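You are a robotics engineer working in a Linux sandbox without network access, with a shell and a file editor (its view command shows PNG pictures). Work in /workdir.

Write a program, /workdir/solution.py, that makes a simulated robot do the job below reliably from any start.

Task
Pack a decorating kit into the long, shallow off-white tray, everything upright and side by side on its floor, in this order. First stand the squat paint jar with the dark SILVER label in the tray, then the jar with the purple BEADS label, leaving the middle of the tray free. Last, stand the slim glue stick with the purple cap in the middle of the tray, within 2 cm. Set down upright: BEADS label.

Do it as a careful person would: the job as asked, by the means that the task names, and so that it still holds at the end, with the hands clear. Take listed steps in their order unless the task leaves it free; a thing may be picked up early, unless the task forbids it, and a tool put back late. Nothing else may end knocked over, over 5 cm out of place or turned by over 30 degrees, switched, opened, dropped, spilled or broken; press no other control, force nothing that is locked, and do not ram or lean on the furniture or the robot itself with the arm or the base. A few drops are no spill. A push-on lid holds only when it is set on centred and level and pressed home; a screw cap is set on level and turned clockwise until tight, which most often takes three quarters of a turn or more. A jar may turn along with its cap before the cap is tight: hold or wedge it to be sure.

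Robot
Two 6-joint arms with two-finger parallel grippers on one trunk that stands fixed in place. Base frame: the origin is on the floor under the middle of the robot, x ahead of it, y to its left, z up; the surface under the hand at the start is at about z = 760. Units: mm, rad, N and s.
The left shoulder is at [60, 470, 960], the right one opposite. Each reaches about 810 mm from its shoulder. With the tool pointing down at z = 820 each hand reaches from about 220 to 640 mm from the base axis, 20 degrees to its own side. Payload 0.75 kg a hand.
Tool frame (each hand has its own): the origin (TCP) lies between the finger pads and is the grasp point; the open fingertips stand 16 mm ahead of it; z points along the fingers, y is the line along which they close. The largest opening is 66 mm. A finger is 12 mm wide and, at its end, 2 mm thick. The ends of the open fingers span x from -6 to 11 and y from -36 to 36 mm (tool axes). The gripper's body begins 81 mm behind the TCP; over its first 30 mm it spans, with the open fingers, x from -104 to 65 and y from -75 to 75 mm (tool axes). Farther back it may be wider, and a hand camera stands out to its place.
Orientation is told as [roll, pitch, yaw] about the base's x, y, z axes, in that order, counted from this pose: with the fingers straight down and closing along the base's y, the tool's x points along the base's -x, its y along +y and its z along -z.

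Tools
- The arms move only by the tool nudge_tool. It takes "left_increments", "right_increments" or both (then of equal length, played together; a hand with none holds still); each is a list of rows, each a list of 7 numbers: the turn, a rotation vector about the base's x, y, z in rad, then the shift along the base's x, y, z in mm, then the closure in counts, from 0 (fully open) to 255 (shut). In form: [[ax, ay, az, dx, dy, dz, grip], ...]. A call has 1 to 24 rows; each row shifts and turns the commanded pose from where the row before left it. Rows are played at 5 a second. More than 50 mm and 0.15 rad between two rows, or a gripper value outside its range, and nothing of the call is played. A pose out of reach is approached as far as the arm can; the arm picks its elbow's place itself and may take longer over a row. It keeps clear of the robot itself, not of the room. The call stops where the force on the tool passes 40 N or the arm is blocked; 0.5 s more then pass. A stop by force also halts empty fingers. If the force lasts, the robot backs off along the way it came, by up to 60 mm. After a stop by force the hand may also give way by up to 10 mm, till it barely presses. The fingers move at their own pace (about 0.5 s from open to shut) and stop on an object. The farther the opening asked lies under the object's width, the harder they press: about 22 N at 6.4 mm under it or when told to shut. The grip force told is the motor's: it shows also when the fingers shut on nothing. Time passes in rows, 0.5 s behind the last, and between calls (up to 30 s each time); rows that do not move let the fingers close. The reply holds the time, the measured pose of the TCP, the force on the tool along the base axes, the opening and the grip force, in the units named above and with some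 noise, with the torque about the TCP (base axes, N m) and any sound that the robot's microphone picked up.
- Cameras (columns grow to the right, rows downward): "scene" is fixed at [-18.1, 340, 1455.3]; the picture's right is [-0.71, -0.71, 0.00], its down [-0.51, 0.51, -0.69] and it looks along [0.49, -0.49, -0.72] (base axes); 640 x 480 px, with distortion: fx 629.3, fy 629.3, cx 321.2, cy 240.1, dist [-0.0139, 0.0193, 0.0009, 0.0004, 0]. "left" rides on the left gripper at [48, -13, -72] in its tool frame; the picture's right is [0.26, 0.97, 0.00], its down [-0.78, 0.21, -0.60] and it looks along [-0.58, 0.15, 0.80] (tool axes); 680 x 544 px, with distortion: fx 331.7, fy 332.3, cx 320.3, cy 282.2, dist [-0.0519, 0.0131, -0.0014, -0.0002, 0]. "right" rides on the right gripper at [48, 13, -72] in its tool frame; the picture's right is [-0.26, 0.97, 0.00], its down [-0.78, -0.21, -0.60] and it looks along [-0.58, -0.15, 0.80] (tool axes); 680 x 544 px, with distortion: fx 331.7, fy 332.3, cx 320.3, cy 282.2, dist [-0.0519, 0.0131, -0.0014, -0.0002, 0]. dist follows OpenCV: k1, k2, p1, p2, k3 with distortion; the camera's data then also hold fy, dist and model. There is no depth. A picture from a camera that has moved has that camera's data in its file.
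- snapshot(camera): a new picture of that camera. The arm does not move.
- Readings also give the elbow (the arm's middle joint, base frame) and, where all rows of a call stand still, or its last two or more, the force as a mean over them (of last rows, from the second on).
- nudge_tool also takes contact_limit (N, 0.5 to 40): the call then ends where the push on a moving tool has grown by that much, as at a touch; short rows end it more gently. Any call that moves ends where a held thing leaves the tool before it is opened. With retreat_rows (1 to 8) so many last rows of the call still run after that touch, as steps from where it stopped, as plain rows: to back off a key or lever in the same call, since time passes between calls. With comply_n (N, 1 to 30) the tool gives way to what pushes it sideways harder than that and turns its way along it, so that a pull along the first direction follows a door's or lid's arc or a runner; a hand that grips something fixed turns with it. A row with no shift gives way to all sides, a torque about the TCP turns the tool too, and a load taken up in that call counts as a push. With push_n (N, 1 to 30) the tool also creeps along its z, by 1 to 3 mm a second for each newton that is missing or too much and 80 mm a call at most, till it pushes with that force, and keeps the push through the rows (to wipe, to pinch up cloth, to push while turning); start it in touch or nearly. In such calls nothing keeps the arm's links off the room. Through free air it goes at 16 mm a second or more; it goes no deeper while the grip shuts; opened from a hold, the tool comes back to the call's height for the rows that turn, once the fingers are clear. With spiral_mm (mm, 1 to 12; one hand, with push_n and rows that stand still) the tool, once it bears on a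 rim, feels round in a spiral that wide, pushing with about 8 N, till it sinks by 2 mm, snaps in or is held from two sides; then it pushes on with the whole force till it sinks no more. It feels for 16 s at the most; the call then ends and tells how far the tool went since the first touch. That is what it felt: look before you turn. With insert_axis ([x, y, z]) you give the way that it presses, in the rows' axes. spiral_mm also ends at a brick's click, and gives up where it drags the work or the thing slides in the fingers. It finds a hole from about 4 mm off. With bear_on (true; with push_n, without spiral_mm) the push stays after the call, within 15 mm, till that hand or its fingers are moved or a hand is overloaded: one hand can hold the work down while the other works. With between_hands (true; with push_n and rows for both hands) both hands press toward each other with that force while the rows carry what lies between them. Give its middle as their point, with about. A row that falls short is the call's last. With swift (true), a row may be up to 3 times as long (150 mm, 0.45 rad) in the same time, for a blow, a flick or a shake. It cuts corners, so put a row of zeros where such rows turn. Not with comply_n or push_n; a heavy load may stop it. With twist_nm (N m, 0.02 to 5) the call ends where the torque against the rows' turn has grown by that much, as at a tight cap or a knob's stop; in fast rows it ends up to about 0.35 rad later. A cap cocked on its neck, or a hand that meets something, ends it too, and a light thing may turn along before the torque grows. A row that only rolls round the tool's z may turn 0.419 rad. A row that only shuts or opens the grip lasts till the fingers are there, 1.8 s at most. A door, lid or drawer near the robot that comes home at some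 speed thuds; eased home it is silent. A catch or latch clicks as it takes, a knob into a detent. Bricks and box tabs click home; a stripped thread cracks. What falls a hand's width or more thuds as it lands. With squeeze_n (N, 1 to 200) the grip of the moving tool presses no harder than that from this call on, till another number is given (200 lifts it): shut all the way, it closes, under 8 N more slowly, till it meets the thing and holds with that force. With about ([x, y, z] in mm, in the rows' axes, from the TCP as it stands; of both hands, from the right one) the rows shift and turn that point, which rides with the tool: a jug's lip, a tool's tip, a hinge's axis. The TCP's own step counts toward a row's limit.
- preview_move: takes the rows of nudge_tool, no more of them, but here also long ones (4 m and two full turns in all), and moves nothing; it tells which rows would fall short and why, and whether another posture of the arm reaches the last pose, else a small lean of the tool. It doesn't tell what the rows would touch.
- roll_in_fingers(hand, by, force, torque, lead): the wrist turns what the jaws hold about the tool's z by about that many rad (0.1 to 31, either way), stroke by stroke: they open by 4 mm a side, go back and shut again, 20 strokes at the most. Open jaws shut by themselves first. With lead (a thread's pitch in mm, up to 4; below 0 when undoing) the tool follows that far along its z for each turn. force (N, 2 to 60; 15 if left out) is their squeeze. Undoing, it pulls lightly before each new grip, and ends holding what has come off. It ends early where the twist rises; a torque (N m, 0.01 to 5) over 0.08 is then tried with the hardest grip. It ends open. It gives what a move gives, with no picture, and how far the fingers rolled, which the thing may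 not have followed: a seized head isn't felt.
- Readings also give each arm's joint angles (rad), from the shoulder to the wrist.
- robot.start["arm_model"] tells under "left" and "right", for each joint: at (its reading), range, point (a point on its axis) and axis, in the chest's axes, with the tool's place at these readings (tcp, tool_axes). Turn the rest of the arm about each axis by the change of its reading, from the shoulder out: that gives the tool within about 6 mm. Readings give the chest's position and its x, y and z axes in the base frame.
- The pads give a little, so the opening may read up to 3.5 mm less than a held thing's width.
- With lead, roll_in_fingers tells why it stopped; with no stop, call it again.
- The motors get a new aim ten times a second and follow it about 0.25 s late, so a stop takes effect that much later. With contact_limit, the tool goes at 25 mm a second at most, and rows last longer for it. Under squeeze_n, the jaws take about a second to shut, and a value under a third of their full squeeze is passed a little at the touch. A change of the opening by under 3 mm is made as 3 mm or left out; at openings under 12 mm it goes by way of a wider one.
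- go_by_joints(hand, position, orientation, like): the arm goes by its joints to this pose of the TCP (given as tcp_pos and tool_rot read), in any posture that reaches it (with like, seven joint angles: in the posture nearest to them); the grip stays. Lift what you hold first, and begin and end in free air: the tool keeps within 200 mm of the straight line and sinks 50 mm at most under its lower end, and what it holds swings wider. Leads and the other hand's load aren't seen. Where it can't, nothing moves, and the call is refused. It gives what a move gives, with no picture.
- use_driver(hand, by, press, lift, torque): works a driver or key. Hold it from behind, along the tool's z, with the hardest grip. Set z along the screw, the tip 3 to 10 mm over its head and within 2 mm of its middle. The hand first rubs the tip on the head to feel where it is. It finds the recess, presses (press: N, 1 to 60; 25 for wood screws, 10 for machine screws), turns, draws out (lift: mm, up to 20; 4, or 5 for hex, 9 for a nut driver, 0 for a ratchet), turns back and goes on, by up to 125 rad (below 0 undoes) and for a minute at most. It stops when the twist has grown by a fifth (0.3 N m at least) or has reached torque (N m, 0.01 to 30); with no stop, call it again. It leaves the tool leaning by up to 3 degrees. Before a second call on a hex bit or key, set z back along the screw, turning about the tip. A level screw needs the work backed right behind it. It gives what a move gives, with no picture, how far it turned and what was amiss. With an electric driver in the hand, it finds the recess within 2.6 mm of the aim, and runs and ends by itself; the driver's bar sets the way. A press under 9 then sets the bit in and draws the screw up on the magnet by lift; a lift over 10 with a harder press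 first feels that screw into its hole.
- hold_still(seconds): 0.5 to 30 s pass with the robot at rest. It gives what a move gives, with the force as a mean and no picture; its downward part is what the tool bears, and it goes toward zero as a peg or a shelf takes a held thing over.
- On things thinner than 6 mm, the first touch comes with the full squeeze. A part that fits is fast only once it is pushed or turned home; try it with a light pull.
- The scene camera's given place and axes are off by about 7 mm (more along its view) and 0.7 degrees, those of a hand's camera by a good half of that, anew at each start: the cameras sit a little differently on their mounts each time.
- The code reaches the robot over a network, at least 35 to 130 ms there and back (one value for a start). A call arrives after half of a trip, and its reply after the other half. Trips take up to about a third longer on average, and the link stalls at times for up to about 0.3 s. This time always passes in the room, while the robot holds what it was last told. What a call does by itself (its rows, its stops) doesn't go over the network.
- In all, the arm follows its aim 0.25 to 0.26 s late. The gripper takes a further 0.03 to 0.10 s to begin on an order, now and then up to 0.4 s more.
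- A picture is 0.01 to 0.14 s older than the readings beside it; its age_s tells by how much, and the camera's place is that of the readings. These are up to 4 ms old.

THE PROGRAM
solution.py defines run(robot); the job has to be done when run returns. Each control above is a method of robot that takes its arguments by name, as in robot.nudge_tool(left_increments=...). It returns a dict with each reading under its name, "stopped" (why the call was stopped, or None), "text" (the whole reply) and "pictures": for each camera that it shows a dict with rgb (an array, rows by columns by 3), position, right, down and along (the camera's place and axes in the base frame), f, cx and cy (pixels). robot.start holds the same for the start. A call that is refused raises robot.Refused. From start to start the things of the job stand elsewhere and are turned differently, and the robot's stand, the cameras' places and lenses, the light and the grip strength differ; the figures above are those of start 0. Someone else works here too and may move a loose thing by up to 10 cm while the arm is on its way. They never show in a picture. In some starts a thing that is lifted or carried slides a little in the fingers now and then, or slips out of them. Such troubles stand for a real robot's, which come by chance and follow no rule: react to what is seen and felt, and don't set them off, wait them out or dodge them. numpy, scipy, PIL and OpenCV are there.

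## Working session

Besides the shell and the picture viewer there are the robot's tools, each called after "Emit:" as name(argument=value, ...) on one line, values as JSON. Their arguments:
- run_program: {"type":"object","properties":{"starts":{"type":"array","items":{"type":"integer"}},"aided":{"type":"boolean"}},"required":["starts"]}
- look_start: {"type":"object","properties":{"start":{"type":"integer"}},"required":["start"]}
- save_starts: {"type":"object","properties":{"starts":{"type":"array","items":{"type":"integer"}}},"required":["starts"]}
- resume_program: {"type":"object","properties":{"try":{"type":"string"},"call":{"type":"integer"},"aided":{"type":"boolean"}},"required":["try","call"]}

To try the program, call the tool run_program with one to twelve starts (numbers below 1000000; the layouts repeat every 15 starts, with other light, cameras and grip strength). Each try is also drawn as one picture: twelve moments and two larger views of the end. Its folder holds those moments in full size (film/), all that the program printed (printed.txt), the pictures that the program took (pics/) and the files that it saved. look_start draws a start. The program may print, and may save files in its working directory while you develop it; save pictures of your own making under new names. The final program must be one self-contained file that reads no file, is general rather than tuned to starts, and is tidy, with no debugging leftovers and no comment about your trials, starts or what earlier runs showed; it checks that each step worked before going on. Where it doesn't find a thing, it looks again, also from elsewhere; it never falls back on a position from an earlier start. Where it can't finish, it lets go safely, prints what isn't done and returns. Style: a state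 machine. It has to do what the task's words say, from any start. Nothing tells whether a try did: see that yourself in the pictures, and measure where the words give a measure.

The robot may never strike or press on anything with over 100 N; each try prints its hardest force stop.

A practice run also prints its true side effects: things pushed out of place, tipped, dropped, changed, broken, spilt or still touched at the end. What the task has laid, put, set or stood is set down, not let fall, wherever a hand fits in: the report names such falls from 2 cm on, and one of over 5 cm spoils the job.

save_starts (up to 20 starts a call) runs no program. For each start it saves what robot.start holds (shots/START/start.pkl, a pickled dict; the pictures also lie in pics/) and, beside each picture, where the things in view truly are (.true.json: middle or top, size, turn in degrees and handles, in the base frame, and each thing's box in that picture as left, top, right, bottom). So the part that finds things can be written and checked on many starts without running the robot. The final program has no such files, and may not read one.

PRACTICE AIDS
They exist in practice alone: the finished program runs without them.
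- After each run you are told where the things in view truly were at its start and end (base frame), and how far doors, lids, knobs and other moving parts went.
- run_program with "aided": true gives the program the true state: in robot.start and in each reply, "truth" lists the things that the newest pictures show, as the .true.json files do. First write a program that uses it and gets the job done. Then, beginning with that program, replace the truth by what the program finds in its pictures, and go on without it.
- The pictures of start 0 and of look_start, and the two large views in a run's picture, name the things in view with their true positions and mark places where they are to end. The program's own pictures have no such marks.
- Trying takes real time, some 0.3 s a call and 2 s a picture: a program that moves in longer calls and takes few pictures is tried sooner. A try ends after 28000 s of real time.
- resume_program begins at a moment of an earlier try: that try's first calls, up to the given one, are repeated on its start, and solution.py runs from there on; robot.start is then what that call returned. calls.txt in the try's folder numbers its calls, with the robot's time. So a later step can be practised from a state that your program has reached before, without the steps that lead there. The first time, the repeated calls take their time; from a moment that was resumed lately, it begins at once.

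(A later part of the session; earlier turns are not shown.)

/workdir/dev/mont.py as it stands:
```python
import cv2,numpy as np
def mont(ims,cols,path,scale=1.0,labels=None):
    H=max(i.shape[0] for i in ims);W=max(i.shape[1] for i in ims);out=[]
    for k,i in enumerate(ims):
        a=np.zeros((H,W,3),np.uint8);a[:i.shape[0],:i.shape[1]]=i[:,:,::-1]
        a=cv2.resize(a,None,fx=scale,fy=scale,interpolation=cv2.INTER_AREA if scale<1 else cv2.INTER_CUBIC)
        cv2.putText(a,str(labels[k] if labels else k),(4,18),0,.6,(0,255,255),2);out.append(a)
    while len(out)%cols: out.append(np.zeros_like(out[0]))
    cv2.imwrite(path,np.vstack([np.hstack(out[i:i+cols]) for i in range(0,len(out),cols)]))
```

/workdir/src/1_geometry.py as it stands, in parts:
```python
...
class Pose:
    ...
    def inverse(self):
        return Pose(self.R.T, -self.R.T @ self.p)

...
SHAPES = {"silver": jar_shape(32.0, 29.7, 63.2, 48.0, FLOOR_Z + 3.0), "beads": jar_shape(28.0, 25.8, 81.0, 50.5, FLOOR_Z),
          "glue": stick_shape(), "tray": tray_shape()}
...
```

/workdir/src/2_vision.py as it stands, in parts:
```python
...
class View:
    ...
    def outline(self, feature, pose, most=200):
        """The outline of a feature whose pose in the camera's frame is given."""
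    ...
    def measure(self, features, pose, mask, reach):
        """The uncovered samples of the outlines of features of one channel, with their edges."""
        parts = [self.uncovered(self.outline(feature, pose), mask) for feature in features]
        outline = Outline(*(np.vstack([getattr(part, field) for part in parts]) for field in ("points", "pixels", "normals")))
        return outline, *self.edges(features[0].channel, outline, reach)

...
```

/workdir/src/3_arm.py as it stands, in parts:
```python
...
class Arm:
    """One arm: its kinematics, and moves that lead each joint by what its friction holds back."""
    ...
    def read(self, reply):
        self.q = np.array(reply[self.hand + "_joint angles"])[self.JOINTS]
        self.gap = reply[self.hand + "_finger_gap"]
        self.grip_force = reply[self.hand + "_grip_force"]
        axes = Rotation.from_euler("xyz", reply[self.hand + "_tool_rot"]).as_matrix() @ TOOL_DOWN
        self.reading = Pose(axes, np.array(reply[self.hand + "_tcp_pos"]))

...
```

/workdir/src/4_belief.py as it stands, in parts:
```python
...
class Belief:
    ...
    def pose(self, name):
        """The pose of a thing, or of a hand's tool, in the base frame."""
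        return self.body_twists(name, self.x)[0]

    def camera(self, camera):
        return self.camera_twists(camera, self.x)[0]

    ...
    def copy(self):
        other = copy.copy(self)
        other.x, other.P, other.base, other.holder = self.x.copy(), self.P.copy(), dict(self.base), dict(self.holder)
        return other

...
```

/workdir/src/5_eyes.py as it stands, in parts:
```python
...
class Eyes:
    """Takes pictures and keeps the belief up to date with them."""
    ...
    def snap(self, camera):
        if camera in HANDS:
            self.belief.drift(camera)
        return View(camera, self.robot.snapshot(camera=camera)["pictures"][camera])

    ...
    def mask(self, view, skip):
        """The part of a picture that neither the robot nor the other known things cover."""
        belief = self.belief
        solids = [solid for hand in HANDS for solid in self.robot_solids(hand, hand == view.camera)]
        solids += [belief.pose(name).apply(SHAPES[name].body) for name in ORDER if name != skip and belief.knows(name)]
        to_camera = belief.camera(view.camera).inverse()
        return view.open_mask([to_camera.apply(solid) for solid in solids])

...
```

```bash
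cd /workdir && cat src/7_job.py; cat dev/hook.py dev/s.py dev/m.py
```

```text
# ---------------------------------------------------------------- the job

MOST_STATES = 300
MOST_APPROACHES = 10  # for each thing
MOST_TRIES = 6  # to bring a held thing to its place
MOST_STOPS = 12


def other(hand):
    return HANDS[hand == HANDS[0]]


class Job:
    """The state machine. Each state is a method that returns the next state, or None at the end.

    survey -> search -> plan -> approach -> grasp -> lift -> carry -> hover -> lower -> release -> withdraw -> search
    and on to the next thing, till plan leads to inspect and finish. A step that fails leads back to search
    with an empty hand, or to carry or set_aside with a full one; a stopped move leads to recover.
    """

    def __init__(self, robot):
        self.robot = robot
        self.arms = {hand: Arm(robot, hand) for hand in HANDS}
        self.eyes = Eyes(robot, self.arms)
        self.belief = self.eyes.belief
        self.planner = Planner(self.arms, self.belief)
        self.name, self.leg, self.hand = ORDER[0], Leg(), HANDS[0]
        self.doubtful, self.parked = set(), set()
        self.approaches, self.failures = Counter(), Counter()
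        self.tries = self.stops = self.inspections = 0

    def run(self):
        state = self.survey
        for _ in range(MOST_STATES):
            try:
                state = state()
            except (MotionStopped, self.robot.Refused) as stop:
                print(f"A move ended early: {stop}")
                self.stops += 1
                state = self.recover if self.stops < MOST_STOPS else self.finish
            if state is None:
                return
        self.finish()

    # moves

    def move(self, hand, poses, step):
        """Take the tool through poses in rows of about this length, easing into the last one."""
        arm, error = self.arms[hand], self.belief.joint_error(hand)
        samples, q, path = [self.belief.pose(hand)], arm.q + error, []
        for pose in poses:
            if np.linalg.norm(pose.p - samples[-1].p) > 1.0 or pose is poses[-1]:
                samples += samples[-1].steps_to(pose, step, step / 220)
        if step > 10.0:
            samples[-1:] = [samples[-2].toward(samples[-1], share) for share in (0.6, 0.88, 1.0)]
        for pose in samples[1:]:
            q = arm.solve(pose, q)
            path.append(q - error)
        self.hand = hand
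        self.parked.discard(hand)
        arm.follow(path)

    def travel(self, hand, goal):
        """Go up, across above all the things, and down."""
        start = self.belief.pose(hand)
        level = max(TRAVEL_Z, min(start.p[2], goal.p[2]))
        self.move(hand, [pose.shifted(max(0.0, level - pose.p[2]) * UP) for pose in (start, goal)] + [goal], 30.0)

    def park(self, hand):
        if hand not in self.parked:
            arm = self.arms[hand]
            yaw = -0.15 * np.sign(arm.shoulder[1])
            self.travel(hand, Pose(tool_axes(yaw, 0.0), arm.shoulder + 250.0 * heading(yaw) + 60.0 * UP))
            self.parked.add(hand)

    def align(self, goal, point, axis, tolerance):
        """Trim waist and wrist till a point of the tool is at its goal, above all along a level axis."""
        arm, joints = self.arms[self.hand], [Arm.WAIST, Arm.WRIST]
        for _ in range(6):
            tool, points, axes = arm.chain(arm.q + self.belief.joint_error(self.hand))
            here = tool.apply(point)
            error = goal - here
            if abs(error @ axis) < tolerance and flat_length(error) < tolerance + 1.8:
                return
            effects = np.cross(axes[joints], here - points[joints])[:, :2].T
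            changes = np.linalg.solve(effects.T @ effects + 2500.0 * np.eye(2), effects.T @ error[:2])
            changes = {joint: np.clip(change, -0.04, 0.04) for joint, change, effect in zip(joints, changes, effects.T)
                       if abs(change) * np.linalg.norm(effect) > 0.45}
            if changes:
                arm.trim(changes)

    def raise_held(self, height):
        """Lift the held thing straight up till its lowest point is this high over the table."""
        lowest = self.belief.pose(self.name).apply(SHAPES[self.name].body)[:, 2].min()
        if lowest < TABLE_Z + height - 8.0:
            self.move(self.hand, [self.belief.pose(self.hand).shifted((TABLE_Z + height - lowest) * UP)], 9.0)

    # what is known

    def look(self, camera, skip=()):
        results = self.eyes.look(camera, self.doubtful, skip)
        self.doubtful -= {name for name, result in results.items() if result in (SEEN, MOVED)}
        return results

    def look_while_holding(self, skip=()):
        if not self.is_gripping():
            raise MotionStopped(f"{TITLES[self.name]} has left the fingers")
        return self.look(self.hand, skip)

    def is_gripping(self):
        arm = self.arms[self.hand]
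        return arm.opening == 0.0 and -5.0 < arm.gap - SHAPES[self.name].grip_width < 3.0

    def is_held(self):
        return self.belief.knows(self.name) and self.belief.holder[self.name] is not None

    def off_seat(self, name):
        """How far a thing's foot is from its seat: along the tray, across it and above."""
        return self.belief.pose("tray").R.T @ (self.belief.pose(name).p - self.planner.seat(name))

    def is_packed(self, name):
        if not (self.belief.knows(name) and self.belief.knows("tray")) or self.belief.holder[name]:
            return False
        leeway = [8.0, 10.0, 4.5] if name == "glue" else [6.5, 7.0, 4.5]
        return np.all(np.abs(self.off_seat(name)) < leeway) and self.belief.pose(name).tilt() < 0.17

    def grip(self):
        return grip_pose(self.name, self.belief.pose(self.name), self.leg.pick_yaw, self.leg.lean)

    def goal(self):
        return self.planner.seat(self.name) if self.leg.spot is None else self.leg.spot

    def holding_at(self, foot):
        """The tool's pose that holds the thing upright with its foot at a place."""
        held = self.belief.pose(self.hand).inverse() @ self.belief.pose(self.name)
        axes = tool_axes(self.leg.place_yaw, self.leg.lean)
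        axes = turn(np.cross(axes @ held.R[:, 2], UP)) @ axes
        return Pose(axes, foot - axes @ held.p)

    def hover_pose(self):
        """The tool's pose from which the shoulder alone lowers the held thing onto its place."""
        arm, entry = self.arms[self.hand], self.holding_at(self.goal() + 3.0 * UP)
        angle = (TABLE_Z + 22.0 - self.goal()[2] - 3.0) / flat_length(self.goal() - arm.shoulder)
        return arm.chain(arm.solve(entry, arm.q) - angle * np.eye(6)[Arm.SHOULDER])[0]

    def trouble_on_the_way(self):
        """Look with a full hand; gives the state that deals with what has changed, if anything has."""
        results = self.look_while_holding()
        if self.leg.spot is None and results["tray"] in (HIDDEN, MISSING):
            from_above = self.look("scene")["tray"]
            results["tray"] = results["tray"] if from_above == HIDDEN else from_above
        if self.leg.spot is None and MISSING in (results["tray"], results[self.name]):
            return self.set_aside
        return self.carry if MOVED in results.values() else None

    # states with an empty hand

    def survey(self):
        """Calibrate the hands' cameras and find the kit in the first picture."""
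        for hand in HANDS:
            self.eyes.calibrate_fingers(self.eyes.first_views[hand])
        self.doubtful = set(SHAPES) - self.eyes.discover(self.eyes.first_views["scene"], SHAPES)
        return self.search

    def search(self):
        """Look from one viewpoint after another till each doubtful thing has been seen."""
        if self.doubtful:
            for hand in (self.hand, other(self.hand)):
                self.park(hand)
            self.look("scene")
        known = [name for name in SHAPES if self.belief.knows(name)]
        places = [self.belief.pose(name).p for name in known if name in self.doubtful] + list(self.eyes.lost_at.values())
        if self.doubtful - set(known):
            places += [self.belief.pose(name).p for name in reversed(known)][:2]
            places += [arm.shoulder + 450.0 * heading(-0.5 * np.sign(arm.shoulder[1])) for arm in self.arms.values()]
        for hand, lookout in islice(self.planner.lookouts(places), 12):
            if self.doubtful:
                self.park(other(hand))
                self.arms[hand].opening = FULL_GAP
                self.travel(hand, lookout)
                self.look(hand)
        self.doubtful.clear()
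        for name in SHAPES:
            if self.belief.knows(name):
                self.planner.first_places.setdefault(name, self.belief.pose(name).p)
        return self.plan

    def plan(self):
        """Take the first thing that isn't in its place, and choose how to move it."""
        name = next((name for name in ORDER if not self.is_packed(name)), None)
        if name is None:
            return self.inspect
        self.name = name
        self.approaches[name] += 1
        if not (self.belief.knows(name) and self.belief.knows("tray")) or self.approaches[name] > MOST_APPROACHES:
            return self.finish
        if name == "silver" and not self.is_packed("beads"):
            self.planner.choose_ends()
        self.leg = self.planner.next_leg(name, (0.0, 0.5, -0.5)[self.failures[name] % 3])
        return self.approach if self.leg.cost < np.inf else self.finish

    def approach(self):
        """Come up to the thing along the fingers, with a look at each stop."""
        name, hand = self.name, self.leg.hand
        self.park(other(hand))
        self.arms[hand].opening = FULL_GAP
        self.travel(hand, drawn_back(self.grip(), STAND_OFF))
        self.doubtful.add(name)
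        for distance in (60.0, 30.0, None):
            results = self.look(hand)
            if name in self.doubtful or results[name] == MISSING:
                self.failures[name] += 1
                return self.withdraw
            if MOVED in results.values():
                return self.plan
            if distance:
                self.arms[hand].opening = opening_for(name, 16.0)
                self.move(hand, [drawn_back(self.grip(), distance)], 10.0)
        return self.grasp

    def grasp(self):
        """Bring the fingers round the lid or cap and shut them."""
        name, hand, shape = self.name, self.hand, SHAPES[self.name]
        arm, grip = self.arms[hand], self.grip()
        room = (arm.opening - shape.grip_width) / 2
        self.align(drawn_back(grip, 30.0).apply(PINCH), PINCH, grip.R[:, 1], 0.27 * room)
        self.move(hand, [grip], 7.0)
        if self.look(hand)[name] in (SEEN, HIDDEN):
            miss = self.belief.pose(hand).inverse().apply(self.grip().apply(PINCH)) - PINCH
            if np.all(np.abs(miss) < [5.5, room + 1.0, 5.0]):
                arm.set_opening(0.0)
        if not self.is_gripping():
            self.failures[name] += 1
            return self.withdraw
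        held = self.belief.pose(hand).inverse() @ self.belief.pose(name)
        held.p[1] -= held.apply(shape.grip_z * UP)[1]
        self.belief.put(name, held, [1.5, 0.5, 1.5, 0.015, 0.02, 0.015], hand)
        self.tries = 0
        return self.lift

    def withdraw(self):
        """Open the fingers, draw them back and look at what they leave."""
        arm = self.arms[self.hand]
        if arm.opening == 0.0:
            arm.set_opening(opening_for(self.name, 10.0))
        self.doubtful.add(self.name)
        start = self.belief.pose(self.hand)
        if start.p[2] < TRAVEL_Z:
            self.move(self.hand, [drawn_back(start, 40.0)], 8.0)
            arm.opening = FULL_GAP
            self.move(self.hand, [drawn_back(start, STAND_OFF)], 20.0)
        self.look(self.hand)
        return self.search

    # states with a full hand

    def lift(self):
        """Lift the thing a little, and see how it hangs and what stands round it."""
        self.look_while_holding()
        self.raise_held(CARRY_HEIGHT)
        self.look("scene")
        self.look_while_holding()
        return self.carry

    def carry(self):
        """Carry the thing to its place, turning it upright if it lay."""
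        name, hand, leg = self.name, self.hand, self.leg
        self.tries += 1
        self.raise_held(CARRY_HEIGHT)
        cost, place_yaw = self.planner.arrival(hand, name, leg.lean, self.belief.pose(hand).shifted(-CARRY_HEIGHT * UP),
                                               self.goal(), self.planner.obstacles(name), leg.spot is not None)
        if self.tries > MOST_TRIES or cost == np.inf:
            return self.set_aside
        leg.place_yaw = place_yaw
        above = np.array([*self.goal()[:2], FLOOR_Z + CARRY_HEIGHT])
        gate = self.belief.pose("tray").R[:, 1] if leg.spot is None else np.zeros(3)
        self.move(hand, self.planner.carry_way(hand, name, self.holding_at(above), gate), 20.0)
        trouble = self.trouble_on_the_way()
        if not trouble and flat_length(self.belief.pose(name).p - self.goal()) > 15.0:
            self.move(hand, [self.holding_at(np.array([*self.goal()[:2], above[2]]))], 9.0)
            trouble = self.trouble_on_the_way()
        return trouble or self.hover

    def hover(self):
        """Centre the thing just above the tray's rim."""
        name, hand = self.name, self.hand
        self.move(hand, [self.hover_pose()], 7.0)
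        trouble = self.trouble_on_the_way()
        if trouble or self.leg.spot is not None:
            return trouble or self.lower
        foot = (self.belief.pose(hand).inverse() @ self.belief.pose(name)).p
        if flat_length(self.hover_pose().apply(foot) - self.belief.pose(name).p) > 9.0:
            return self.carry
        tolerance = {"silver": 0.8, "beads": 1.2, "glue": 2.0}[name]
        self.align(self.hover_pose().apply(foot), foot, self.belief.pose("tray").R[:, 1], tolerance)
        return self.trouble_on_the_way() or self.lower

    def lower(self):
        """Lower the thing till it stands; where it is left too high or off its seat, it rests on the rim."""
        name, arm = self.name, self.arms[self.hand]
        for _ in range(2):
            foot = self.belief.pose(name).p
            arm.dip((foot[2] - self.goal()[2] + 3.5) / flat_length(foot - arm.shoulder))
            self.look_while_holding(skip=set(SHAPES) - {name})
            if self.belief.pose(name).p[2] < self.goal()[2] + 2.2:
                break
        if self.leg.spot is not None:
            return self.release
        seated = np.all(np.abs(self.off_seat(name)) < ([5.0, 7.0, 3.0] if name == "glue" else [4.0, 4.5, 3.0]))
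        self.belief.loosen("tray", [2.0, 2.0, 0.0, 0.0, 0.0, 0.02])
        return self.release if seated else self.carry

    def release(self):
        """Let go of the thing where it stands."""
        name = self.name
        foot = self.belief.pose(name).p
        self.arms[self.hand].set_opening(opening_for(name, 10.0))
        if self.leg.spot is None:
            for packed in filter(self.is_packed, ORDER):
                self.belief.loosen(packed, [1.5, 1.5, 0.3, 0.01, 0.01, 0.0])
            self.belief.put(name, upright([*foot[:2], self.goal()[2]]), [2.0, 2.0, 1.5, 0.04, 0.04, 0.0])
        else:
            self.belief.put(name, upright([*foot[:2], TABLE_Z]), [3.0, 3.0, 0.0, 0.0, 0.0, 0.0])
        return self.withdraw

    def set_aside(self):
        """The place can't be reached this way: stand the thing on the table, to begin afresh."""
        name, hand, foot = self.name, self.hand, self.belief.pose(self.name).p
        self.failures[name] += 1
        self.doubtful.add("tray")
        start, obstacles = self.belief.pose(hand).shifted(-CARRY_HEIGHT * UP), self.planner.obstacles(name)
        spots = [spot for spot in self.planner.free_spots(name)
                 if self.planner.arrival(hand, name, self.leg.lean, start, spot, obstacles, True)[0] < np.inf]
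        if spots and self.tries <= MOST_TRIES + (self.leg.spot is None):
            self.leg.spot, self.tries = min(spots, key=lambda spot: flat_length(spot - foot)), MOST_TRIES - 2
            return self.carry
        return self.put_down

    def put_down(self):
        """Lower the thing straight down, as it is, and let go."""
        arm, body = self.arms[self.hand], self.belief.pose(self.name).apply(SHAPES[self.name].body)
        self.move(self.hand, [self.belief.pose(self.hand).shifted((TABLE_Z - body[:, 2].min()) * UP)], 5.0)
        arm.set_opening(opening_for(self.name, 10.0))
        self.eyes.lose(self.name)
        return self.withdraw

    # states for either

    def recover(self):
        """After a stopped move: go on with what is still held, or else look for it."""
        self.doubtful.add("tray")
        if self.is_held() and self.is_gripping():
            self.look(self.hand)
            return self.carry
        if self.is_held():
            print(f"Lost hold of {TITLES[self.name]}; looking for it.")
            self.eyes.lose(self.name)
        return self.withdraw

    def inspect(self):
        """With the hands out of the way, see that everything still stands in the tray."""
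        for hand in (self.hand, other(self.hand)):
            self.park(hand)
        self.doubtful = {name for name, result in self.look("scene").items() if result in (MISSING, MOVED)}
        self.inspections += 1
        return self.search if self.doubtful and self.inspections < 3 and self.inspections % 2 else self.finish

    def finish(self):
        """Leave the hands empty and clear, and tell what is and isn't done."""
        steps = [self.put_down, self.withdraw] if self.is_held() and self.is_gripping() else []
        for step in steps + [partial(self.park, self.hand), partial(self.park, other(self.hand))]:
            with suppress(MotionStopped, self.robot.Refused):
                step()
        undone = [TITLES[name] for name in ORDER if not self.is_packed(name)]
        unseen = [TITLES[name] for name in SHAPES if not self.belief.knows(name)]
        if unseen:
            print(f"Not found: {', '.join(unseen)}.")
        print(f"Not done: {', '.join(undone)} not standing in place in the tray." if undone else "The kit is packed.")


def run(robot):
    Job(robot).run()


# ======== dev hook (not in the final file)
import pickle as _pk, time as _tm, traceback as _tb
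_N=dict(silver='silver paint jar',beads='bead jar',glue='glue stick',tray='emblem tray')
_G=dict(job=None,truth=None,n=0,out=[],log=[],looks=[],fits={})
np.set_printoptions(precision=1,suppress=True,linewidth=220)
def _p(*a): _G['out'].append(' '.join(str(x) for x in a))
def _truth(n):
    for t in _G['truth'] or []:
        if t['name']==_N[n] and 'centre' in t and 'foot_top_z' in t: return t
class _Rb:
    def __init__(s,r): s.r=r;s.start=r.start;s.Refused=r.Refused;_G['truth']=r.start.get('truth');_G['log'].append(('start',{},s.pack(r.start)))
    def pack(s,r):
        r=dict(r);r['pictures']={c:{**p,'rgb':cv2.imencode('.png',p['rgb'])[1]} for c,p in r.get('pictures',{}).items()};return r
    def __getattr__(s,k):
        def f(**kw):
            r=getattr(s.r,k)(**kw);_G['n']+=1;_G['log'].append((k,kw,s.pack(r)))
            if r.get('truth'): _G['truth']=r['truth']
            if r.get('stopped'): _p('   #%d STOPPED'%_G['n'],r['stopped'],'gaps',r['left_finger_gap'],r['right_finger_gap'])
            ex=[l for l in r['text'].split('\n') if k!='snapshot' and not l.startswith(('t:','left_','right_','chest','left joints','right joints','truth','stopped'))]
            if ex: _p('   #%d TEXT'%_G['n'],' / '.join(ex)[:300])
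            return r
        return f
def _wrap(cls,name,after=None,before=None):
    o=getattr(cls,name)
    def f(s,*a,**k):
        if before: before(s,*a,**k)
        r=o(s,*a,**k)
        if after: after(s,r,*a,**k)
        return r
    f.__name__=name;setattr(cls,name,f)
def _rel():
    j=_G['job'];B=j.belief;s=''
    if not B.knows(j.name): return s
    h=j.hand;P=B.pose(j.name);T=B.pose(h);ih=T.inverse().apply(P.apply(SHAPES[j.name].grip_z*UP))-PINCH
    s+=f' inhand{ih} gap{j.arms[h].gap}'
    if B.knows('tray'): s+=f" intray{B.pose('tray').inverse().apply(P.p)} tilt{np.degrees(P.tilt()):.1f}"
    return s
def _tru():
    j=_G['job'];s='';t,y=_truth(j.name),_truth('tray')
    if t and y:
        d=turn(-np.radians(y['yaw'])*UP)@(np.array(t['centre'])-y['centre'])
        if j.belief.knows('tray'): d=d*np.sign(j.belief.pose('tray').R[:,0]@heading(np.radians(y['yaw'])))
        s+=f" TRUE{d[:2]} z{t['foot_top_z'][0]-760:.0f} t{t['tilt']} tray{y['centre'][:2]},{y['yaw']:.0f},t{y['tilt']}"
    elif t: s+=f" TRUEat{t['centre']} t{t['tilt']}"
    return s
def _overlay(view,eyes,res):
    B=eyes.belief;im=cv2.imdecode(_G['log'][-1][2]['pictures'][view.camera]['rgb'],1)[:,:,::-1].copy()
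    cam=B.camera(view.camera).inverse()
    for n in SHAPES:
        if B.knows(n):
            m=eyes.mask(view,n);o=view.outline(SHAPES[n].feature,cam@B.pose(n))
            for u,k in zip(o.pixels[::2],view.sample(m,o.pixels[::2]) if len(o) else []):
                if np.abs(u).max()<3000: cv2.circle(im,tuple(np.round(u).astype(int)),1,{SEEN:(0,255,0),MOVED:(0,255,255),HIDDEN:(255,255,0),MISSING:(0,0,255)}[res[n]] if k>.5 else (255,120,0),-1)
            if n!='tray':
                u=view.project((cam@B.pose(n)).p)
                if np.abs(u).max()<3000: cv2.drawMarker(im,tuple(np.round(u).astype(int)),(255,0,255),0,8)
    cv2.imwrite('o_%03d.jpg'%_G['n'],im,[1,88])
def _prelook(s,camera,doubtful,skip):
    B=s.belief;_G['t0']=_tm.process_time()
    _G['looks'].append(dict(n=_G['n']+1,camera=camera,doubtful=set(doubtful),skip=set(skip),x=B.x.copy(),P=B.P.copy(),base={k:(v.R,v.p) for k,v in B.base.items()},holder=dict(B.holder),
      last_q=dict(B.last_q),q={h:a.q for h,a in s.arms.items()},gap={h:a.gap for h,a in s.arms.items()},lost=dict(s.lost_at),unc=set(s.uncalibrated)))
def _look(s,r,camera,*a,**k):
    t=_tm.process_time()-_G['t0'];_overlay(_G['view'],s,r);_G['looks'][-1]['res']=dict(r)
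    _p('   #%d look'%_G['n'],camera[0] if camera!='scene' else 'S',' '.join(f"{n[0]}:{v[:4]}{_G['fits'].get(n,('',''))[1]}" for n,v in r.items() if v!=HIDDEN or n in _G['fits']),_rel(),_tru(),'%.0fs'%t if t>2 else '')
def _snap(s,r,*a): _G['view']=r;_G['fits']={}
def _fit(s,r,view,name,*a,**k):
    if name not in _G['fits'] or r.merit()>_G['fits'][name][0]: _G['fits'][name]=(r.merit(),'(%.2f/%d/%.0f)'%(r.support,r.inliers,r.surprise))
def _move(s,r,hand,poses,*a,**k):
    T=s.belief.pose(hand);R=turn(-bearing(T.p-s.arms[hand].shoulder)*UP)
    _p('   #%d move'%_G['n'],hand[0],poses[-1].p,'err(r,t,z)',R@(T.p-poses[-1].p),'lead',np.round(1000*s.arms[hand].lead()).astype(int))
def _trim(s,r,ch): _p('   #%d trim'%_G['n'],{k:round(1000*float(v),1) for k,v in ch.items()},'got',np.round(1000*(s.q-_G['q0'])).astype(int))
def _q0(s,*a): _G['q0']=s.q.copy()
_wrap(Eyes,'look',_look,_prelook);_wrap(Eyes,'snap',_snap);_wrap(Belief,'fit',_fit);_wrap(Job,'move',_move);_wrap(Arm,'trim',_trim,_q0)
_wrap(Arm,'dip',lambda s,r,a:_p('   #%d dip'%_G['n'],round(1000*a),'got',np.round(1000*(s.q-_G['q0'])).astype(int),_rel()),_q0)
for _s in 'survey search plan approach grasp withdraw lift carry hover lower release set_aside put_down recover inspect finish'.split():
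    _wrap(Job,_s,before=lambda s,_s=_s:_p(_s.upper(),s.name,(f'{s.leg.hand} c{s.leg.cost:.1f} lean{np.degrees(s.leg.lean):.0f} yaw{np.degrees(s.leg.pick_yaw):.0f}/{np.degrees(s.leg.place_yaw):.0f} spot{s.leg.spot}' if _s=='approach' else sorted(s.doubtful) if _s=='search' else '')))
def run(robot):
    try:
        _G['job']=Job(_Rb(robot));_G['job'].run()
    except BaseException:
        _p(_tb.format_exc());print(_tb.format_exc()[-400:])
    open('dbg.txt','w').write('\n'.join(_G['out'])+'\n');_pk.dump(_G['log'],open('log.pkl','wb'));_pk.dump(_G['looks'],open('looks.pkl','wb'))
# short digest of runs: python3 dev/s.py 009 010 ...
import sys,glob,re
AB=dict(SURVEY='',SEARCH='',PLAN='',APPROACH='A',GRASP='g',WITHDRAW='w',LIFT='l',CARRY='c',HOVER='h',LOWER='d',RELEASE='R',SET_ASIDE='[ASIDE]',PUT_DOWN='[PUTDOWN]',RECOVER='[RECOVER]',INSPECT=' I',FINISH='F')
for a in sys.argv[1:]:
  for d in sorted(glob.glob(f'/workdir/runs/{a}*')):
    L=open(d+'/dbg.txt').read().split('\n');seq='';notes=[]
    for k,l in enumerate(L):
        w=l.split(' ')
        if w[0] in AB:
            seq+=(' '+w[1][0].upper()+w[2][0]+w[4][4:]+('*' if 'None' not in l else '')+':' if w[0]=='APPROACH' else '?'+''.join(x[0] for x in eval(l[l.index('['):])) if w[0]=='SEARCH' and '[]' not in l else AB[w[0]])
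            if w[0]=='RELEASE':
                m=re.search(r'intray\[(.*?)\]',L[k-1])
                if m: seq+='(%s)'%','.join('%.0f'%float(x) for x in m.group(1).split())
        elif 'STOPPED' in l or 'TEXT' in l or 'Error' in l: notes.append(l.strip()[:110])
        elif ' look ' in l and (':move' in l or ':miss' in l): seq+='{%s%s %s}'%(w[3][1:],w[5] if w[5]=='S' else '',' '.join(x[0]+x[2:4] for x in re.findall(r'\w:(?:move|miss)',l)))
    print(d.split('/')[-1][4:],seq)
    for n in notes: print('     ',n)
import sys,cv2,glob
sys.path.insert(0,'/workdir/dev')
from mont import mont
d=sys.argv[1];ns=sys.argv[2].split(',');sc=float(sys.argv[3]) if len(sys.argv)>3 else .6;cols=int(sys.argv[4]) if len(sys.argv)>4 else 3
d=glob.glob(f'/workdir/runs/{d}*')[0]
mont([cv2.imread(f'{d}/o_{int(n):03d}.jpg')[:,:,::-1] for n in ns],cols,'/workdir/m.png',sc,ns)
```

```bash
cd /workdir && ls runs | tail -8; python3 dev/s.py 011; head -60 runs/011*start1/dbg.txt 2>/dev/null | cut -c1-230
```

```text
009_start4
009_start5
009_start6
009_start7
009_start8
011_start1
011_start22
011_start4
start1  Sl15:{3 tmo} Sl20:{7 tmi}{9 tmo} Sl15:{11 tmi}glchdR(49,-1,8)w Bl35:glc{50S tmi}[ASIDE]chdR(-158,62,-0)w?t Bl25:gl{74S tmi}c{78S tmi}[ASIDE]chdR(-16,119,1)w Bl25:gl{101S tmi}c{105S tmi}[ASIDE]chdR(-19,120,1)w Bl25:gl{127S tmi}c{131S tmi}[ASIDE]chdR(-20,120,0)w Bl25:gl{153S tmi}c{157S tmi}[ASIDE]chdR(-16,117,0)w Bl25:glc{183S tmi}[ASIDE]chdR(-17,118,1)w Bl25:glc{209S tmi}[ASIDE]chdR(-15,119,0)w Bl25:glc{236S tmi}[ASIDE]chdR(-20,120,0)w Bl25:glc{262S tmi}[ASIDE]chdR(-17,114,1)w Bl25:glc{288S tmi}[ASIDE]chdR(-19,118,0)wF
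start22 ?s{3S smo} Sl15:{5 tmi}glchdR(48,-2,7)w Bl20:glchdR(-51,-1,4)w Gl25:glchdR(-2,0,5)w IF
start4  Sl15:{3 tmi}glc[RECOVER]w{20 smo tmo} Sl25:glchdR(-46,-3,7)w Bl30:{50 smi}glc{63 bmo}c{67S tmi}[ASIDE]c{69 bmi}hdR(15,140,-0)w Bl30:glchdR(52,-0,3)w Gl35:gl{120S bmo}{121 smi}c{123 gmo}c{130S tmi}[ASIDE]chdR(10,104,1)w Gl35:gl{153 gmo}c{158 gmo}{159S tmi}[ASIDE]c{161 gmo}chdR(12,91,0)w Gl35:glc{189 gmo}{190S tmi}[ASIDE]chdR(15,93,0)w Gl35:glc{215 gmi}[ASIDE]chdR(16,88,2)w Gl35:gl{239 gmo}c{244 gmo}c{248S tmi}[ASIDE]chdR(15,99,1)w Gl35:glc{273 gmo}{274S tmi}[ASIDE]chdR(17,90,0)w Gl35:gl{297 gmo}c{299 gmo}c{302 gmi}[ASIDE]chdR(17,92,1)w Gl35:gl{326 gmo}c{328 gmi}{329S tmi}[ASIDE]c{331 gmo}c{333 gmo}c[ASIDE][PUTDOWN]w{338 gmo} Gl35:gl{354 gmo}c{358S tmi}[ASIDE]chdR(12,91,1)w Gl35:gl{380S tmi}{381 gmo}c{383 gmo}c{386 gmo}c{389 gmo}c{393S tmi}[ASIDE]chdR(18,93,1)wF
      #16 STOPPED stopped in row 10 (left hand): the held thing left the tool; the commanded pose is now the measure
SURVEY silver 
SEARCH silver []
PLAN silver 
APPROACH silver left c0.3 lean15 yaw-37/-34 spotNone
   #1 move r [ 307.2 -432.5 1019.9] err(r,t,z) [-3.1  2.4  7.3] lead [-6 -9  8 -4 -8 -8]
   #2 move l [411.2 203.8 920.6] err(r,t,z) [-3.4 -2.1 -1.6] lead [-4 13 -9 -4 -3 -2]
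   #3 look l s:seen(0.93/50/1) t:move(0.71/74/2)  inhand[-5.9 -1.2 97. ] gap66.0 intray[ 54.5 156.6   0. ] tilt0.0  TRUE[ 57.2 149.4] z0 t0 tray[549.0, 83.0],69,t0 
PLAN silver 
APPROACH silver left c0.4 lean20 yaw-37/-34 spotNone
   #4 move l [402.2 212.6 917.9] err(r,t,z) [-0.7 -1.3 -1.4] lead [ -1  10  -7 -11  -6  11]
   #5 look l s:seen(0.92/47/0) g:seen(0.97/19/1) t:seen(0.51/45/1)  inhand[-2.1  2.  99.2] gap66.0 intray[ 55. 157.   0.] tilt0.0  TRUE[ 57.2 149.4] z0 t0 tray[549.0, 83.0],69,t0 
   #6 move l [414.4 205.  880.3] err(r,t,z) [-0.   0.4 -0.7] lead [ -1   9 -20 -13  -3   2]
   #7 look l s:seen(0.79/51/1) t:miss(0.46/45/1)  inhand[ 0.  -0.5 59. ] gap66.0 intray[ 55.3 156.1   0. ] tilt0.0  TRUE[ 57.2 149.4] z0 t0 tray[549.0, 83.0],69,t0 
   #8 move l [421.3 198.5 852.2] err(r,t,z) [-2.4 -0.6 -2.2] lead [  2   9 -26 -18  -1  18]
   #9 look l s:seen(0.77/60/4) t:move(0.67/69/1)  inhand[-1.9  0.  28.9] gap66.0 intray[ 56.1 151.    0. ] tilt0.0  TRUE[ 57.2 149.4] z0 t0 tray[549.0, 83.0],69,t0 
PLAN silver 
APPROACH silver left c0.1 lean15 yaw-37/-34 spotNone
   #10 move l [405.8 208.6 920.6] err(r,t,z) [-0.4 -1.  -0.3] lead [  2   9  -7 -17  -3  13]
   #11 look l s:seen(0.96/50/0) g:seen(0.91/13/0) t:miss(0.41/41/10)  inhand[-0.9  1.6 99.4] gap66.0 intray[ 56.1 150.9   0. ] tilt0.0  TRUE[ 57.2 149.4] z0 t0 tray[549.0, 83.0],69,t0 
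   #12 move l [413.7 202.6 881.9] err(r,t,z) [-0.6 -0.2 -0.3] lead [ -1  10  -9 -17  -3  15]
   #13 look l s:seen(0.91/59/0) t:seen(0.75/75/1)  inhand[-0.7  0.2 59.7] gap66.0 intray[ 56.4 150.5   0. ] tilt0.0  TRUE[ 57.2 149.4] z0 t0 tray[549.0, 83.0],69,t0 
   #14 move l [419.5 198.1 853. ] err(r,t,z) [-1.   0.1 -1.6] lead [  4   8 -22 -18  -1  17]
   #15 look l s:seen(0.86/68/1) t:seen(0.84/90/0)  inhand[-1.8 -0.2 28.5] gap66.0 intray[ 56.4 150.2   0. ] tilt0.0  TRUE[ 57.2 149.4] z0 t0 tray[549.0, 83.0],69,t0 
GRASP silver 
   #16 move l [425.5 193.5 824. ] err(r,t,z) [-1.3  0.3 -1. ] lead [  5   8 -21 -20  -3  19]
   #17 look l s:seen(0.76/61/1) t:seen(0.85/78/1)  inhand[-1.3 -0.1 -0.9] gap66.0 intray[ 56.5 149.8   0. ] tilt0.0  TRUE[ 57.2 149.4] z0 t0 tray[549.0, 83.0],69,t0 
LIFT silver 
   #19 look l s:seen(0.98/59/0) t:seen(0.85/71/0)  inhand[-0.9  0.1 -1.3] gap57.3 intray[ 55.9 149.5   0.5] tilt0.4  TRUE[ 56.3 149.1] z0 t0 tray[549.0, 83.0],69,t0 
   #20 move l [424.7 193.1 854.7] err(r,t,z) [-2.7  0.5 -2.2] lead [  0 -34 -26  -8   6   7]
   #21 look S b:seen(0.95/22/0) g:seen(0.91/22/0) t:seen(0.73/57/1)  inhand[-0.9  0.1 -1.3] gap57.3 intray[ 57.5 152.7  30. ] tilt0.2  TRUE[ 57.5 151.7] z29 t0 tray[549.0, 83.0],69,t0 
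   #22 look l s:seen(0.98/60/0) t:seen(0.91/50/0)  inhand[-0.9  0.1 -1.3] gap57.3 intray[ 57.4 152.5  30.2] tilt0.3  TRUE[ 57.5 151.7] z29 t0 tray[549.0, 83.0],69,t0 
CARRY silver 
   #23 move l [562.7 132.  858.5] err(r,t,z) [-1.5  0.1 -6. ] lead [ -3   4 -36  -7  17   8]
   #24 look l s:seen(0.93/57/0) t:seen(0.88/119/2)  inhand[-0.9  0.1 -1.3] gap57.3 intray[47.6  1.4 29. ] tilt0.5  TRUE[47.7  1.2] z29 t1 tray[549.0, 83.0],69,t0 
HOVER silver 
   #25 move l [563.6 130.7 844.5] err(r,t,z) [-2.3  1.  -8.1] lead [  0   2 -26  -8  11   7]
   #26 look l s:seen(0.99/60/0) t:seen(0.83/96/1)  inhand[-1.   0.1 -1.3] gap57.3 intray[48.2 -0.8 14.3] tilt0.7  TRUE[48.5 -0.7] z13 t1 tray[549.0, 83.0],69,t0 
   #27 trim {4: -11.0} got [ -2   0   2   2 -11  -3]
   #28 look l s:seen(0.99/60/0) t:seen(0.91/104/0)  inhand[-1.   0.1 -1.3] gap57.3 intray[48.6 -3.  14.2] tilt1.2  TRUE[48.2 -2.9] z13 t1 tray[549.0, 83.0],69,t0 
LOWER silver 
   #29 dip 18 got [ 0 10  2  0 -3  0]  inhand[-1.   0.1 -1.3] gap57.3 intray[49.  -1.3  7.6] tilt0.6
   #30 look l s:seen(0.99/60/0)  inhand[-1.   0.1 -1.3] gap57.3 intray[48.9 -1.3  7.6] tilt0.7  TRUE[48.8 -1.6] z7 t1 tray[549.0, 83.0],69,t3 
RELEASE silver 
WITHDRAW silver 
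   #32 move l [553.2 139.  868.1] err(r,t,z) [ 0.4  0.1 -0.5] lead [  1 -35 -23 -10  18   5]
   #33 move l [540.  147.7 926. ] err(r,t,z) [-0.5 -1.   0.7] lead [  0 -36 -27  -9   8   4]
   #34 look l s:seen(0.89/49/5) t:seen(0.95/141/1)  inhand[  1.1  -0.8 101.1] gap66.0 intray[49.1  0.3  5.5] tilt2.9  TRUE[49.   0.6] z2 t5 tray[549.0, 83.0],69,t0 
SEARCH silver []
PLAN silver 
APPROACH beads left c2.4 lean35 yaw-57/-43 spotNone
   #35 move l [396.4 -56.5 923.3] err(r,t,z) [ 2.  -0.   0.9] lead [  2   5 -17 -13   8   9]
   #36 look l b:seen(0.93/41/0)  inhand[ 3.  -0.5 99.6] gap66.0 intray[-223.3   40.1    0. ] tilt0.0  TRUE[-222.8   41.9] z0 t0 tray[549.0, 83.0],69,t0 
   #37 move l [408.5 -75.8 890.5] err(r,t,z) [ 0.3 -0.7 -0.4] lead [  1   3 -29 -13   5  13]
   #38 look l b:seen(0.92/47/1)  inhand[ 0.4  0.3 59.6] gap66.0 intray[-223.2   40.1   -0. ] tilt0.0  TRUE[-222.8   41.9] z0 t0 tray[549.0, 83.0],69,t0 
   #39 move l [417.6 -90.1 866. ] err(r,t,z) [-1.  -0.2 -0.7] lead [  2   7 -39 -14  18  12]
   #40 look l b:seen(0.87/53/1)  inhand[-1.4  0.7 29.7] gap66.0 intray[-223.    40.3    0. ] tilt0.0  TRUE[-222.8   41.9] z0 t0 tray[549.0, 83.0],69,t0 
GRASP beads 
   #41 move l [ 426.8 -104.4  841.4] err(r,t,z) [ 0.7 -0.4  2.4] lead [  1   9 -36 -14  13  12]
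   #42 look l b:seen(0.87/61/1)  inhand[2.3 0.2 1.4] gap66.0 intray[-222.8   40.4    0. ] tilt0.0  TRUE[-222.8   41.9] z0 t0 tray[549.0, 83.0],69,t0 
LIFT beads 
```

```bash
cd /workdir && sed -n 60,85p runs/011*start1/dbg.txt | cut -c1-200; python3 dev/m.py 011_start1 3,7,11,46,49,50 0.8 3
```

```text
LIFT beads 
   #44 look l b:seen(0.98/45/0)  inhand[ 2.5 -0.   1.3] gap50.7 intray[-222.7   40.6    0. ] tilt0.2  TRUE[-222.8   41.9] z0 t0 tray[549.0, 83.0],69,t0 
   #45 move l [ 426.9 -105.   875.9] err(r,t,z) [ 0.   1.6 -5.5] lead [  0 -48 -28   0   7   3]
   #46 look S s:seen(0.95/23/1) t:seen(0.48/29/0)  inhand[ 2.5 -0.   1.3] gap50.7 intray[-220.8   40.4   26.6] tilt0.9  TRUE[-221.5   41.4] z27 t1 tray[549.0, 83.0],69,t0 
   #47 look l b:seen(0.97/45/0)  inhand[ 2.5 -0.   1.3] gap50.7 intray[-220.8   40.6   26.6] tilt0.9  TRUE[-221.5   41.4] z27 t1 tray[549.0, 83.0],69,t0 
CARRY beads 
   #48 move l [527.7  40.7 879.9] err(r,t,z) [ 2.3 -0.8  3.7] lead [ -3 -47  -7  -9  -4   7]
   #49 look l s:seen(0.82/34/2) b:seen(0.66/32/0)  inhand[ 2.5 -0.   1.3] gap50.7 intray[-51.6  -2.3  39.3] tilt0.2  TRUE[-51.5  -2.6] z39 t0 tray[549.0, 83.0],69,t0 
   #50 look S s:seen(0.98/16/0) g:seen(0.88/21/0) t:miss(0.31/16/0)  inhand[ 2.5 -0.   1.3] gap50.7 intray[-51.5  -2.3  39.3] tilt0.2  TRUE[-51.5  -2.6] z39 t0 tray[549.0, 83.0],69,t0 
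SET_ASIDE beads 
CARRY beads 
   #51 move l [431.  -35.2 879.8] err(r,t,z) [-0.3 -0.7 -4.2] lead [  2  -1 -26 -13   4  12]
   #52 look l b:seen(0.98/45/0)  inhand[ 2.5 -0.1  1.2] gap50.7 intray[-156.8   64.2   31.8] tilt0.3  TRUE[-157.7   64.8] z32 t0 tray[549.0, 83.0],69,t0 
HOVER beads 
   #53 move l [433.1 -37.6 865.8] err(r,t,z) [ 0.9 -1.4 -2.2] lead [  2  -5  -2  -9 -16  12]
   #54 look l b:seen(0.98/45/0)  inhand[ 2.6 -0.1  1.2] gap50.7 intray[-160.5   58.7   19.8] tilt1.2  TRUE[-161.6   61.1] z19 t1 tray[549.0, 83.0],69,t0 
LOWER beads 
   #55 dip 37 got [  0  31   5   3 -14  -2]  inhand[ 2.6 -0.1  1.2] gap50.7 intray[-157.9   62.1   -0.3] tilt0.2
   #56 look l b:seen(0.98/45/0)  inhand[ 2.6 -0.1  1.2] gap50.7 intray[-157.9   62.1   -0.2] tilt0.2  TRUE[-158.3   63.5] z0 t0 tray[549.0, 83.0],69,t0 
RELEASE beads 
WITHDRAW beads 
   #58 move l [425.5 -15.7 875.5] err(r,t,z) [1.2 0.7 3.1] lead [ -2 -41  -8  -9   4   6]
   #59 move l [416.4  17.9 924.4] err(r,t,z) [-0.   0.2  1.6] lead [ -1 -39  -7 -14   2  11]
   #60 look l b:seen(0.95/41/0) g:seen(0.94/26/0)  inhand[  4.2   0.4 101.3] gap65.7 intray[-158.9   62.7    0. ] tilt0.0  TRUE[-158.3   63.5] z0 t0 tray[549.0, 83.0],69,t0 
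SEARCH beads ['tray']
   #61 move l [ 307.2  432.7 1019.9] err(r,t,z) [-0.7  1.3 10.6] lead [ -1  -8 -11  -6  -3   4]
```

View /workdir/m.png

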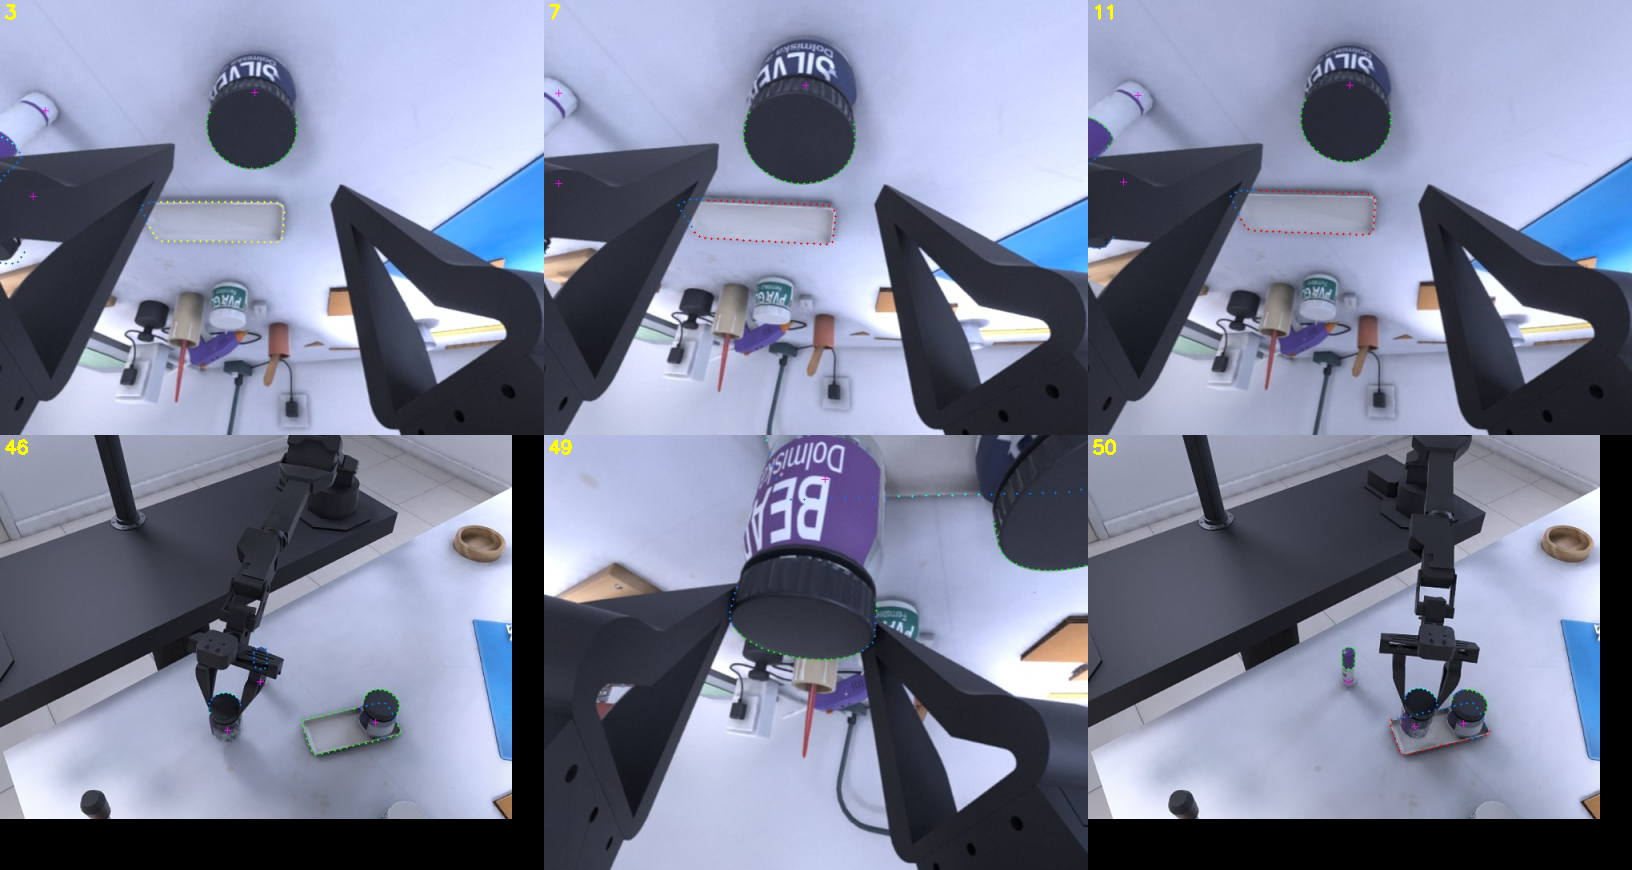

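```bash
cd /workdir && cat > dev/rep.py <<'EOF'
# offline replay of looks: from rep import *; R=Run('011_start1'); eyes,view,L=R.at(50)
import sys,glob,pickle,types,os
sys.path.insert(0,'/workdir/dev')
import numpy as np, cv2
_src=''.join(open(f).read() for f in sorted(glob.glob('/workdir/src/*.py')))
S=types.ModuleType('S');sys.modules['S']=S;exec(compile(_src,'src','exec'),S.__dict__)
np.set_printoptions(precision=2,suppress=True,linewidth=200)
NAMES=dict(silver='silver paint jar',beads='bead jar',glue='glue stick',tray='emblem tray')
def unpack(r):
    r=dict(r);r['pictures']={c:{**p,'rgb':cv2.imdecode(p['rgb'],1)} for c,p in r.get('pictures',{}).items()};return r
class Run:
    def __init__(s,d):
        s.d=glob.glob(f'/workdir/runs/{d}')[0] if not os.path.isdir(d) else d;s.log=pickle.load(open(s.d+'/log.pkl','rb'));s.looks={l['n']:l for l in pickle.load(open(s.d+'/looks.pkl','rb'))}
        s.start=unpack(s.log[0][2]);s.arms={h:S.Arm(s,h) for h in S.HANDS};s.eyes=S.Eyes(s,s.arms);s.n=0
    def snapshot(s,camera): return unpack(s.log[s.n][2])
    def truth(s,n,name):
        for k in range(n,-1,-1):
            for t in s.log[k][2].get('truth') or []:
                if t['name']==NAMES[name] and 'foot_top_z' in t: return t
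    def at(s,n):
        L=s.looks[n];s.n=n;B=s.eyes.belief;B.x=L['x'].copy();B.P=L['P'].copy();B.base={k:S.Pose(*v) for k,v in L['base'].items()};B.holder=dict(L['holder']);B.last_q=dict(L['last_q'])
        for h in S.HANDS: s.arms[h].q=L['q'][h];s.arms[h].gap=L['gap'][h]
        s.eyes.lost_at=dict(L['lost']);s.eyes.uncalibrated=set(L['unc']);return L
    def view(s,n):
        L=s.at(n);return s.eyes.snap(L['camera'])
    def rgb(s,n): return s.snapshot(None)['pictures'][s.looks[n]['camera']]['rgb']
def gray(ch,lo,hi): return cv2.cvtColor(np.clip((ch-lo)/(hi-lo)*255,0,255).astype(np.uint8),cv2.COLOR_GRAY2RGB)
EOF
cat dev/mont.py
cat > /tmp/a.py <<'EOF'
import sys;sys.path.insert(0,'/workdir/dev')
from rep import *
from mont import mont
ims=[]
for d,n in (('011_start1',7),('011_start1',50),('011_start1',46),('011_start4',130),('011_start4',3),('011_start22',5)):
    R=Run(d);v=R.view(n);B=R.eyes.belief;rel=B.camera(v.camera).inverse()@B.pose('tray');m=R.eyes.mask(v,'tray')
    o,f,c=v.measure([S.SHAPES['tray'].feature],rel,m,5)
    full=v.outline(S.SHAPES['tray'].feature,rel);cx,cy=full.pixels.mean(0).astype(int);W,H=110,60
    x0,y0=max(0,cx-W),max(0,cy-H);k=3
    w=v.channels['warm'];med=np.median(w[y0:y0+2*H,x0:x0+2*W])
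    for im in (R.rgb(n),gray(w,med-1.5,med+2.5)):
        im=cv2.resize(im[y0:y0+2*H,x0:x0+2*W],None,fx=k,fy=k,interpolation=cv2.INTER_CUBIC)
        if len(ims)%2:
          for u,nn,ff,cc in zip(o.pixels,o.normals,f,c):
            cv2.circle(im,tuple(((u+ff*nn-[x0,y0]+.5)*k).astype(int)),1,(0,255,0) if cc else (255,0,0),-1)
        ims.append(im)
mont(ims,4,'/workdir/m.png',0.7,None)
EOF
OMP_NUM_THREADS=1 python3 /tmp/a.py
```

```text
import cv2,numpy as np
def mont(ims,cols,path,scale=1.0,labels=None):
    H=max(i.shape[0] for i in ims);W=max(i.shape[1] for i in ims);out=[]
    for k,i in enumerate(ims):
        a=np.zeros((H,W,3),np.uint8);a[:i.shape[0],:i.shape[1]]=i[:,:,::-1]
        a=cv2.resize(a,None,fx=scale,fy=scale,interpolation=cv2.INTER_AREA if scale<1 else cv2.INTER_CUBIC)
        cv2.putText(a,str(labels[k] if labels else k),(4,18),0,.6,(0,255,255),2);out.append(a)
    while len(out)%cols: out.append(np.zeros_like(out[0]))
    cv2.imwrite(path,np.vstack([np.hstack(out[i:i+cols]) for i in range(0,len(out),cols)]))
```

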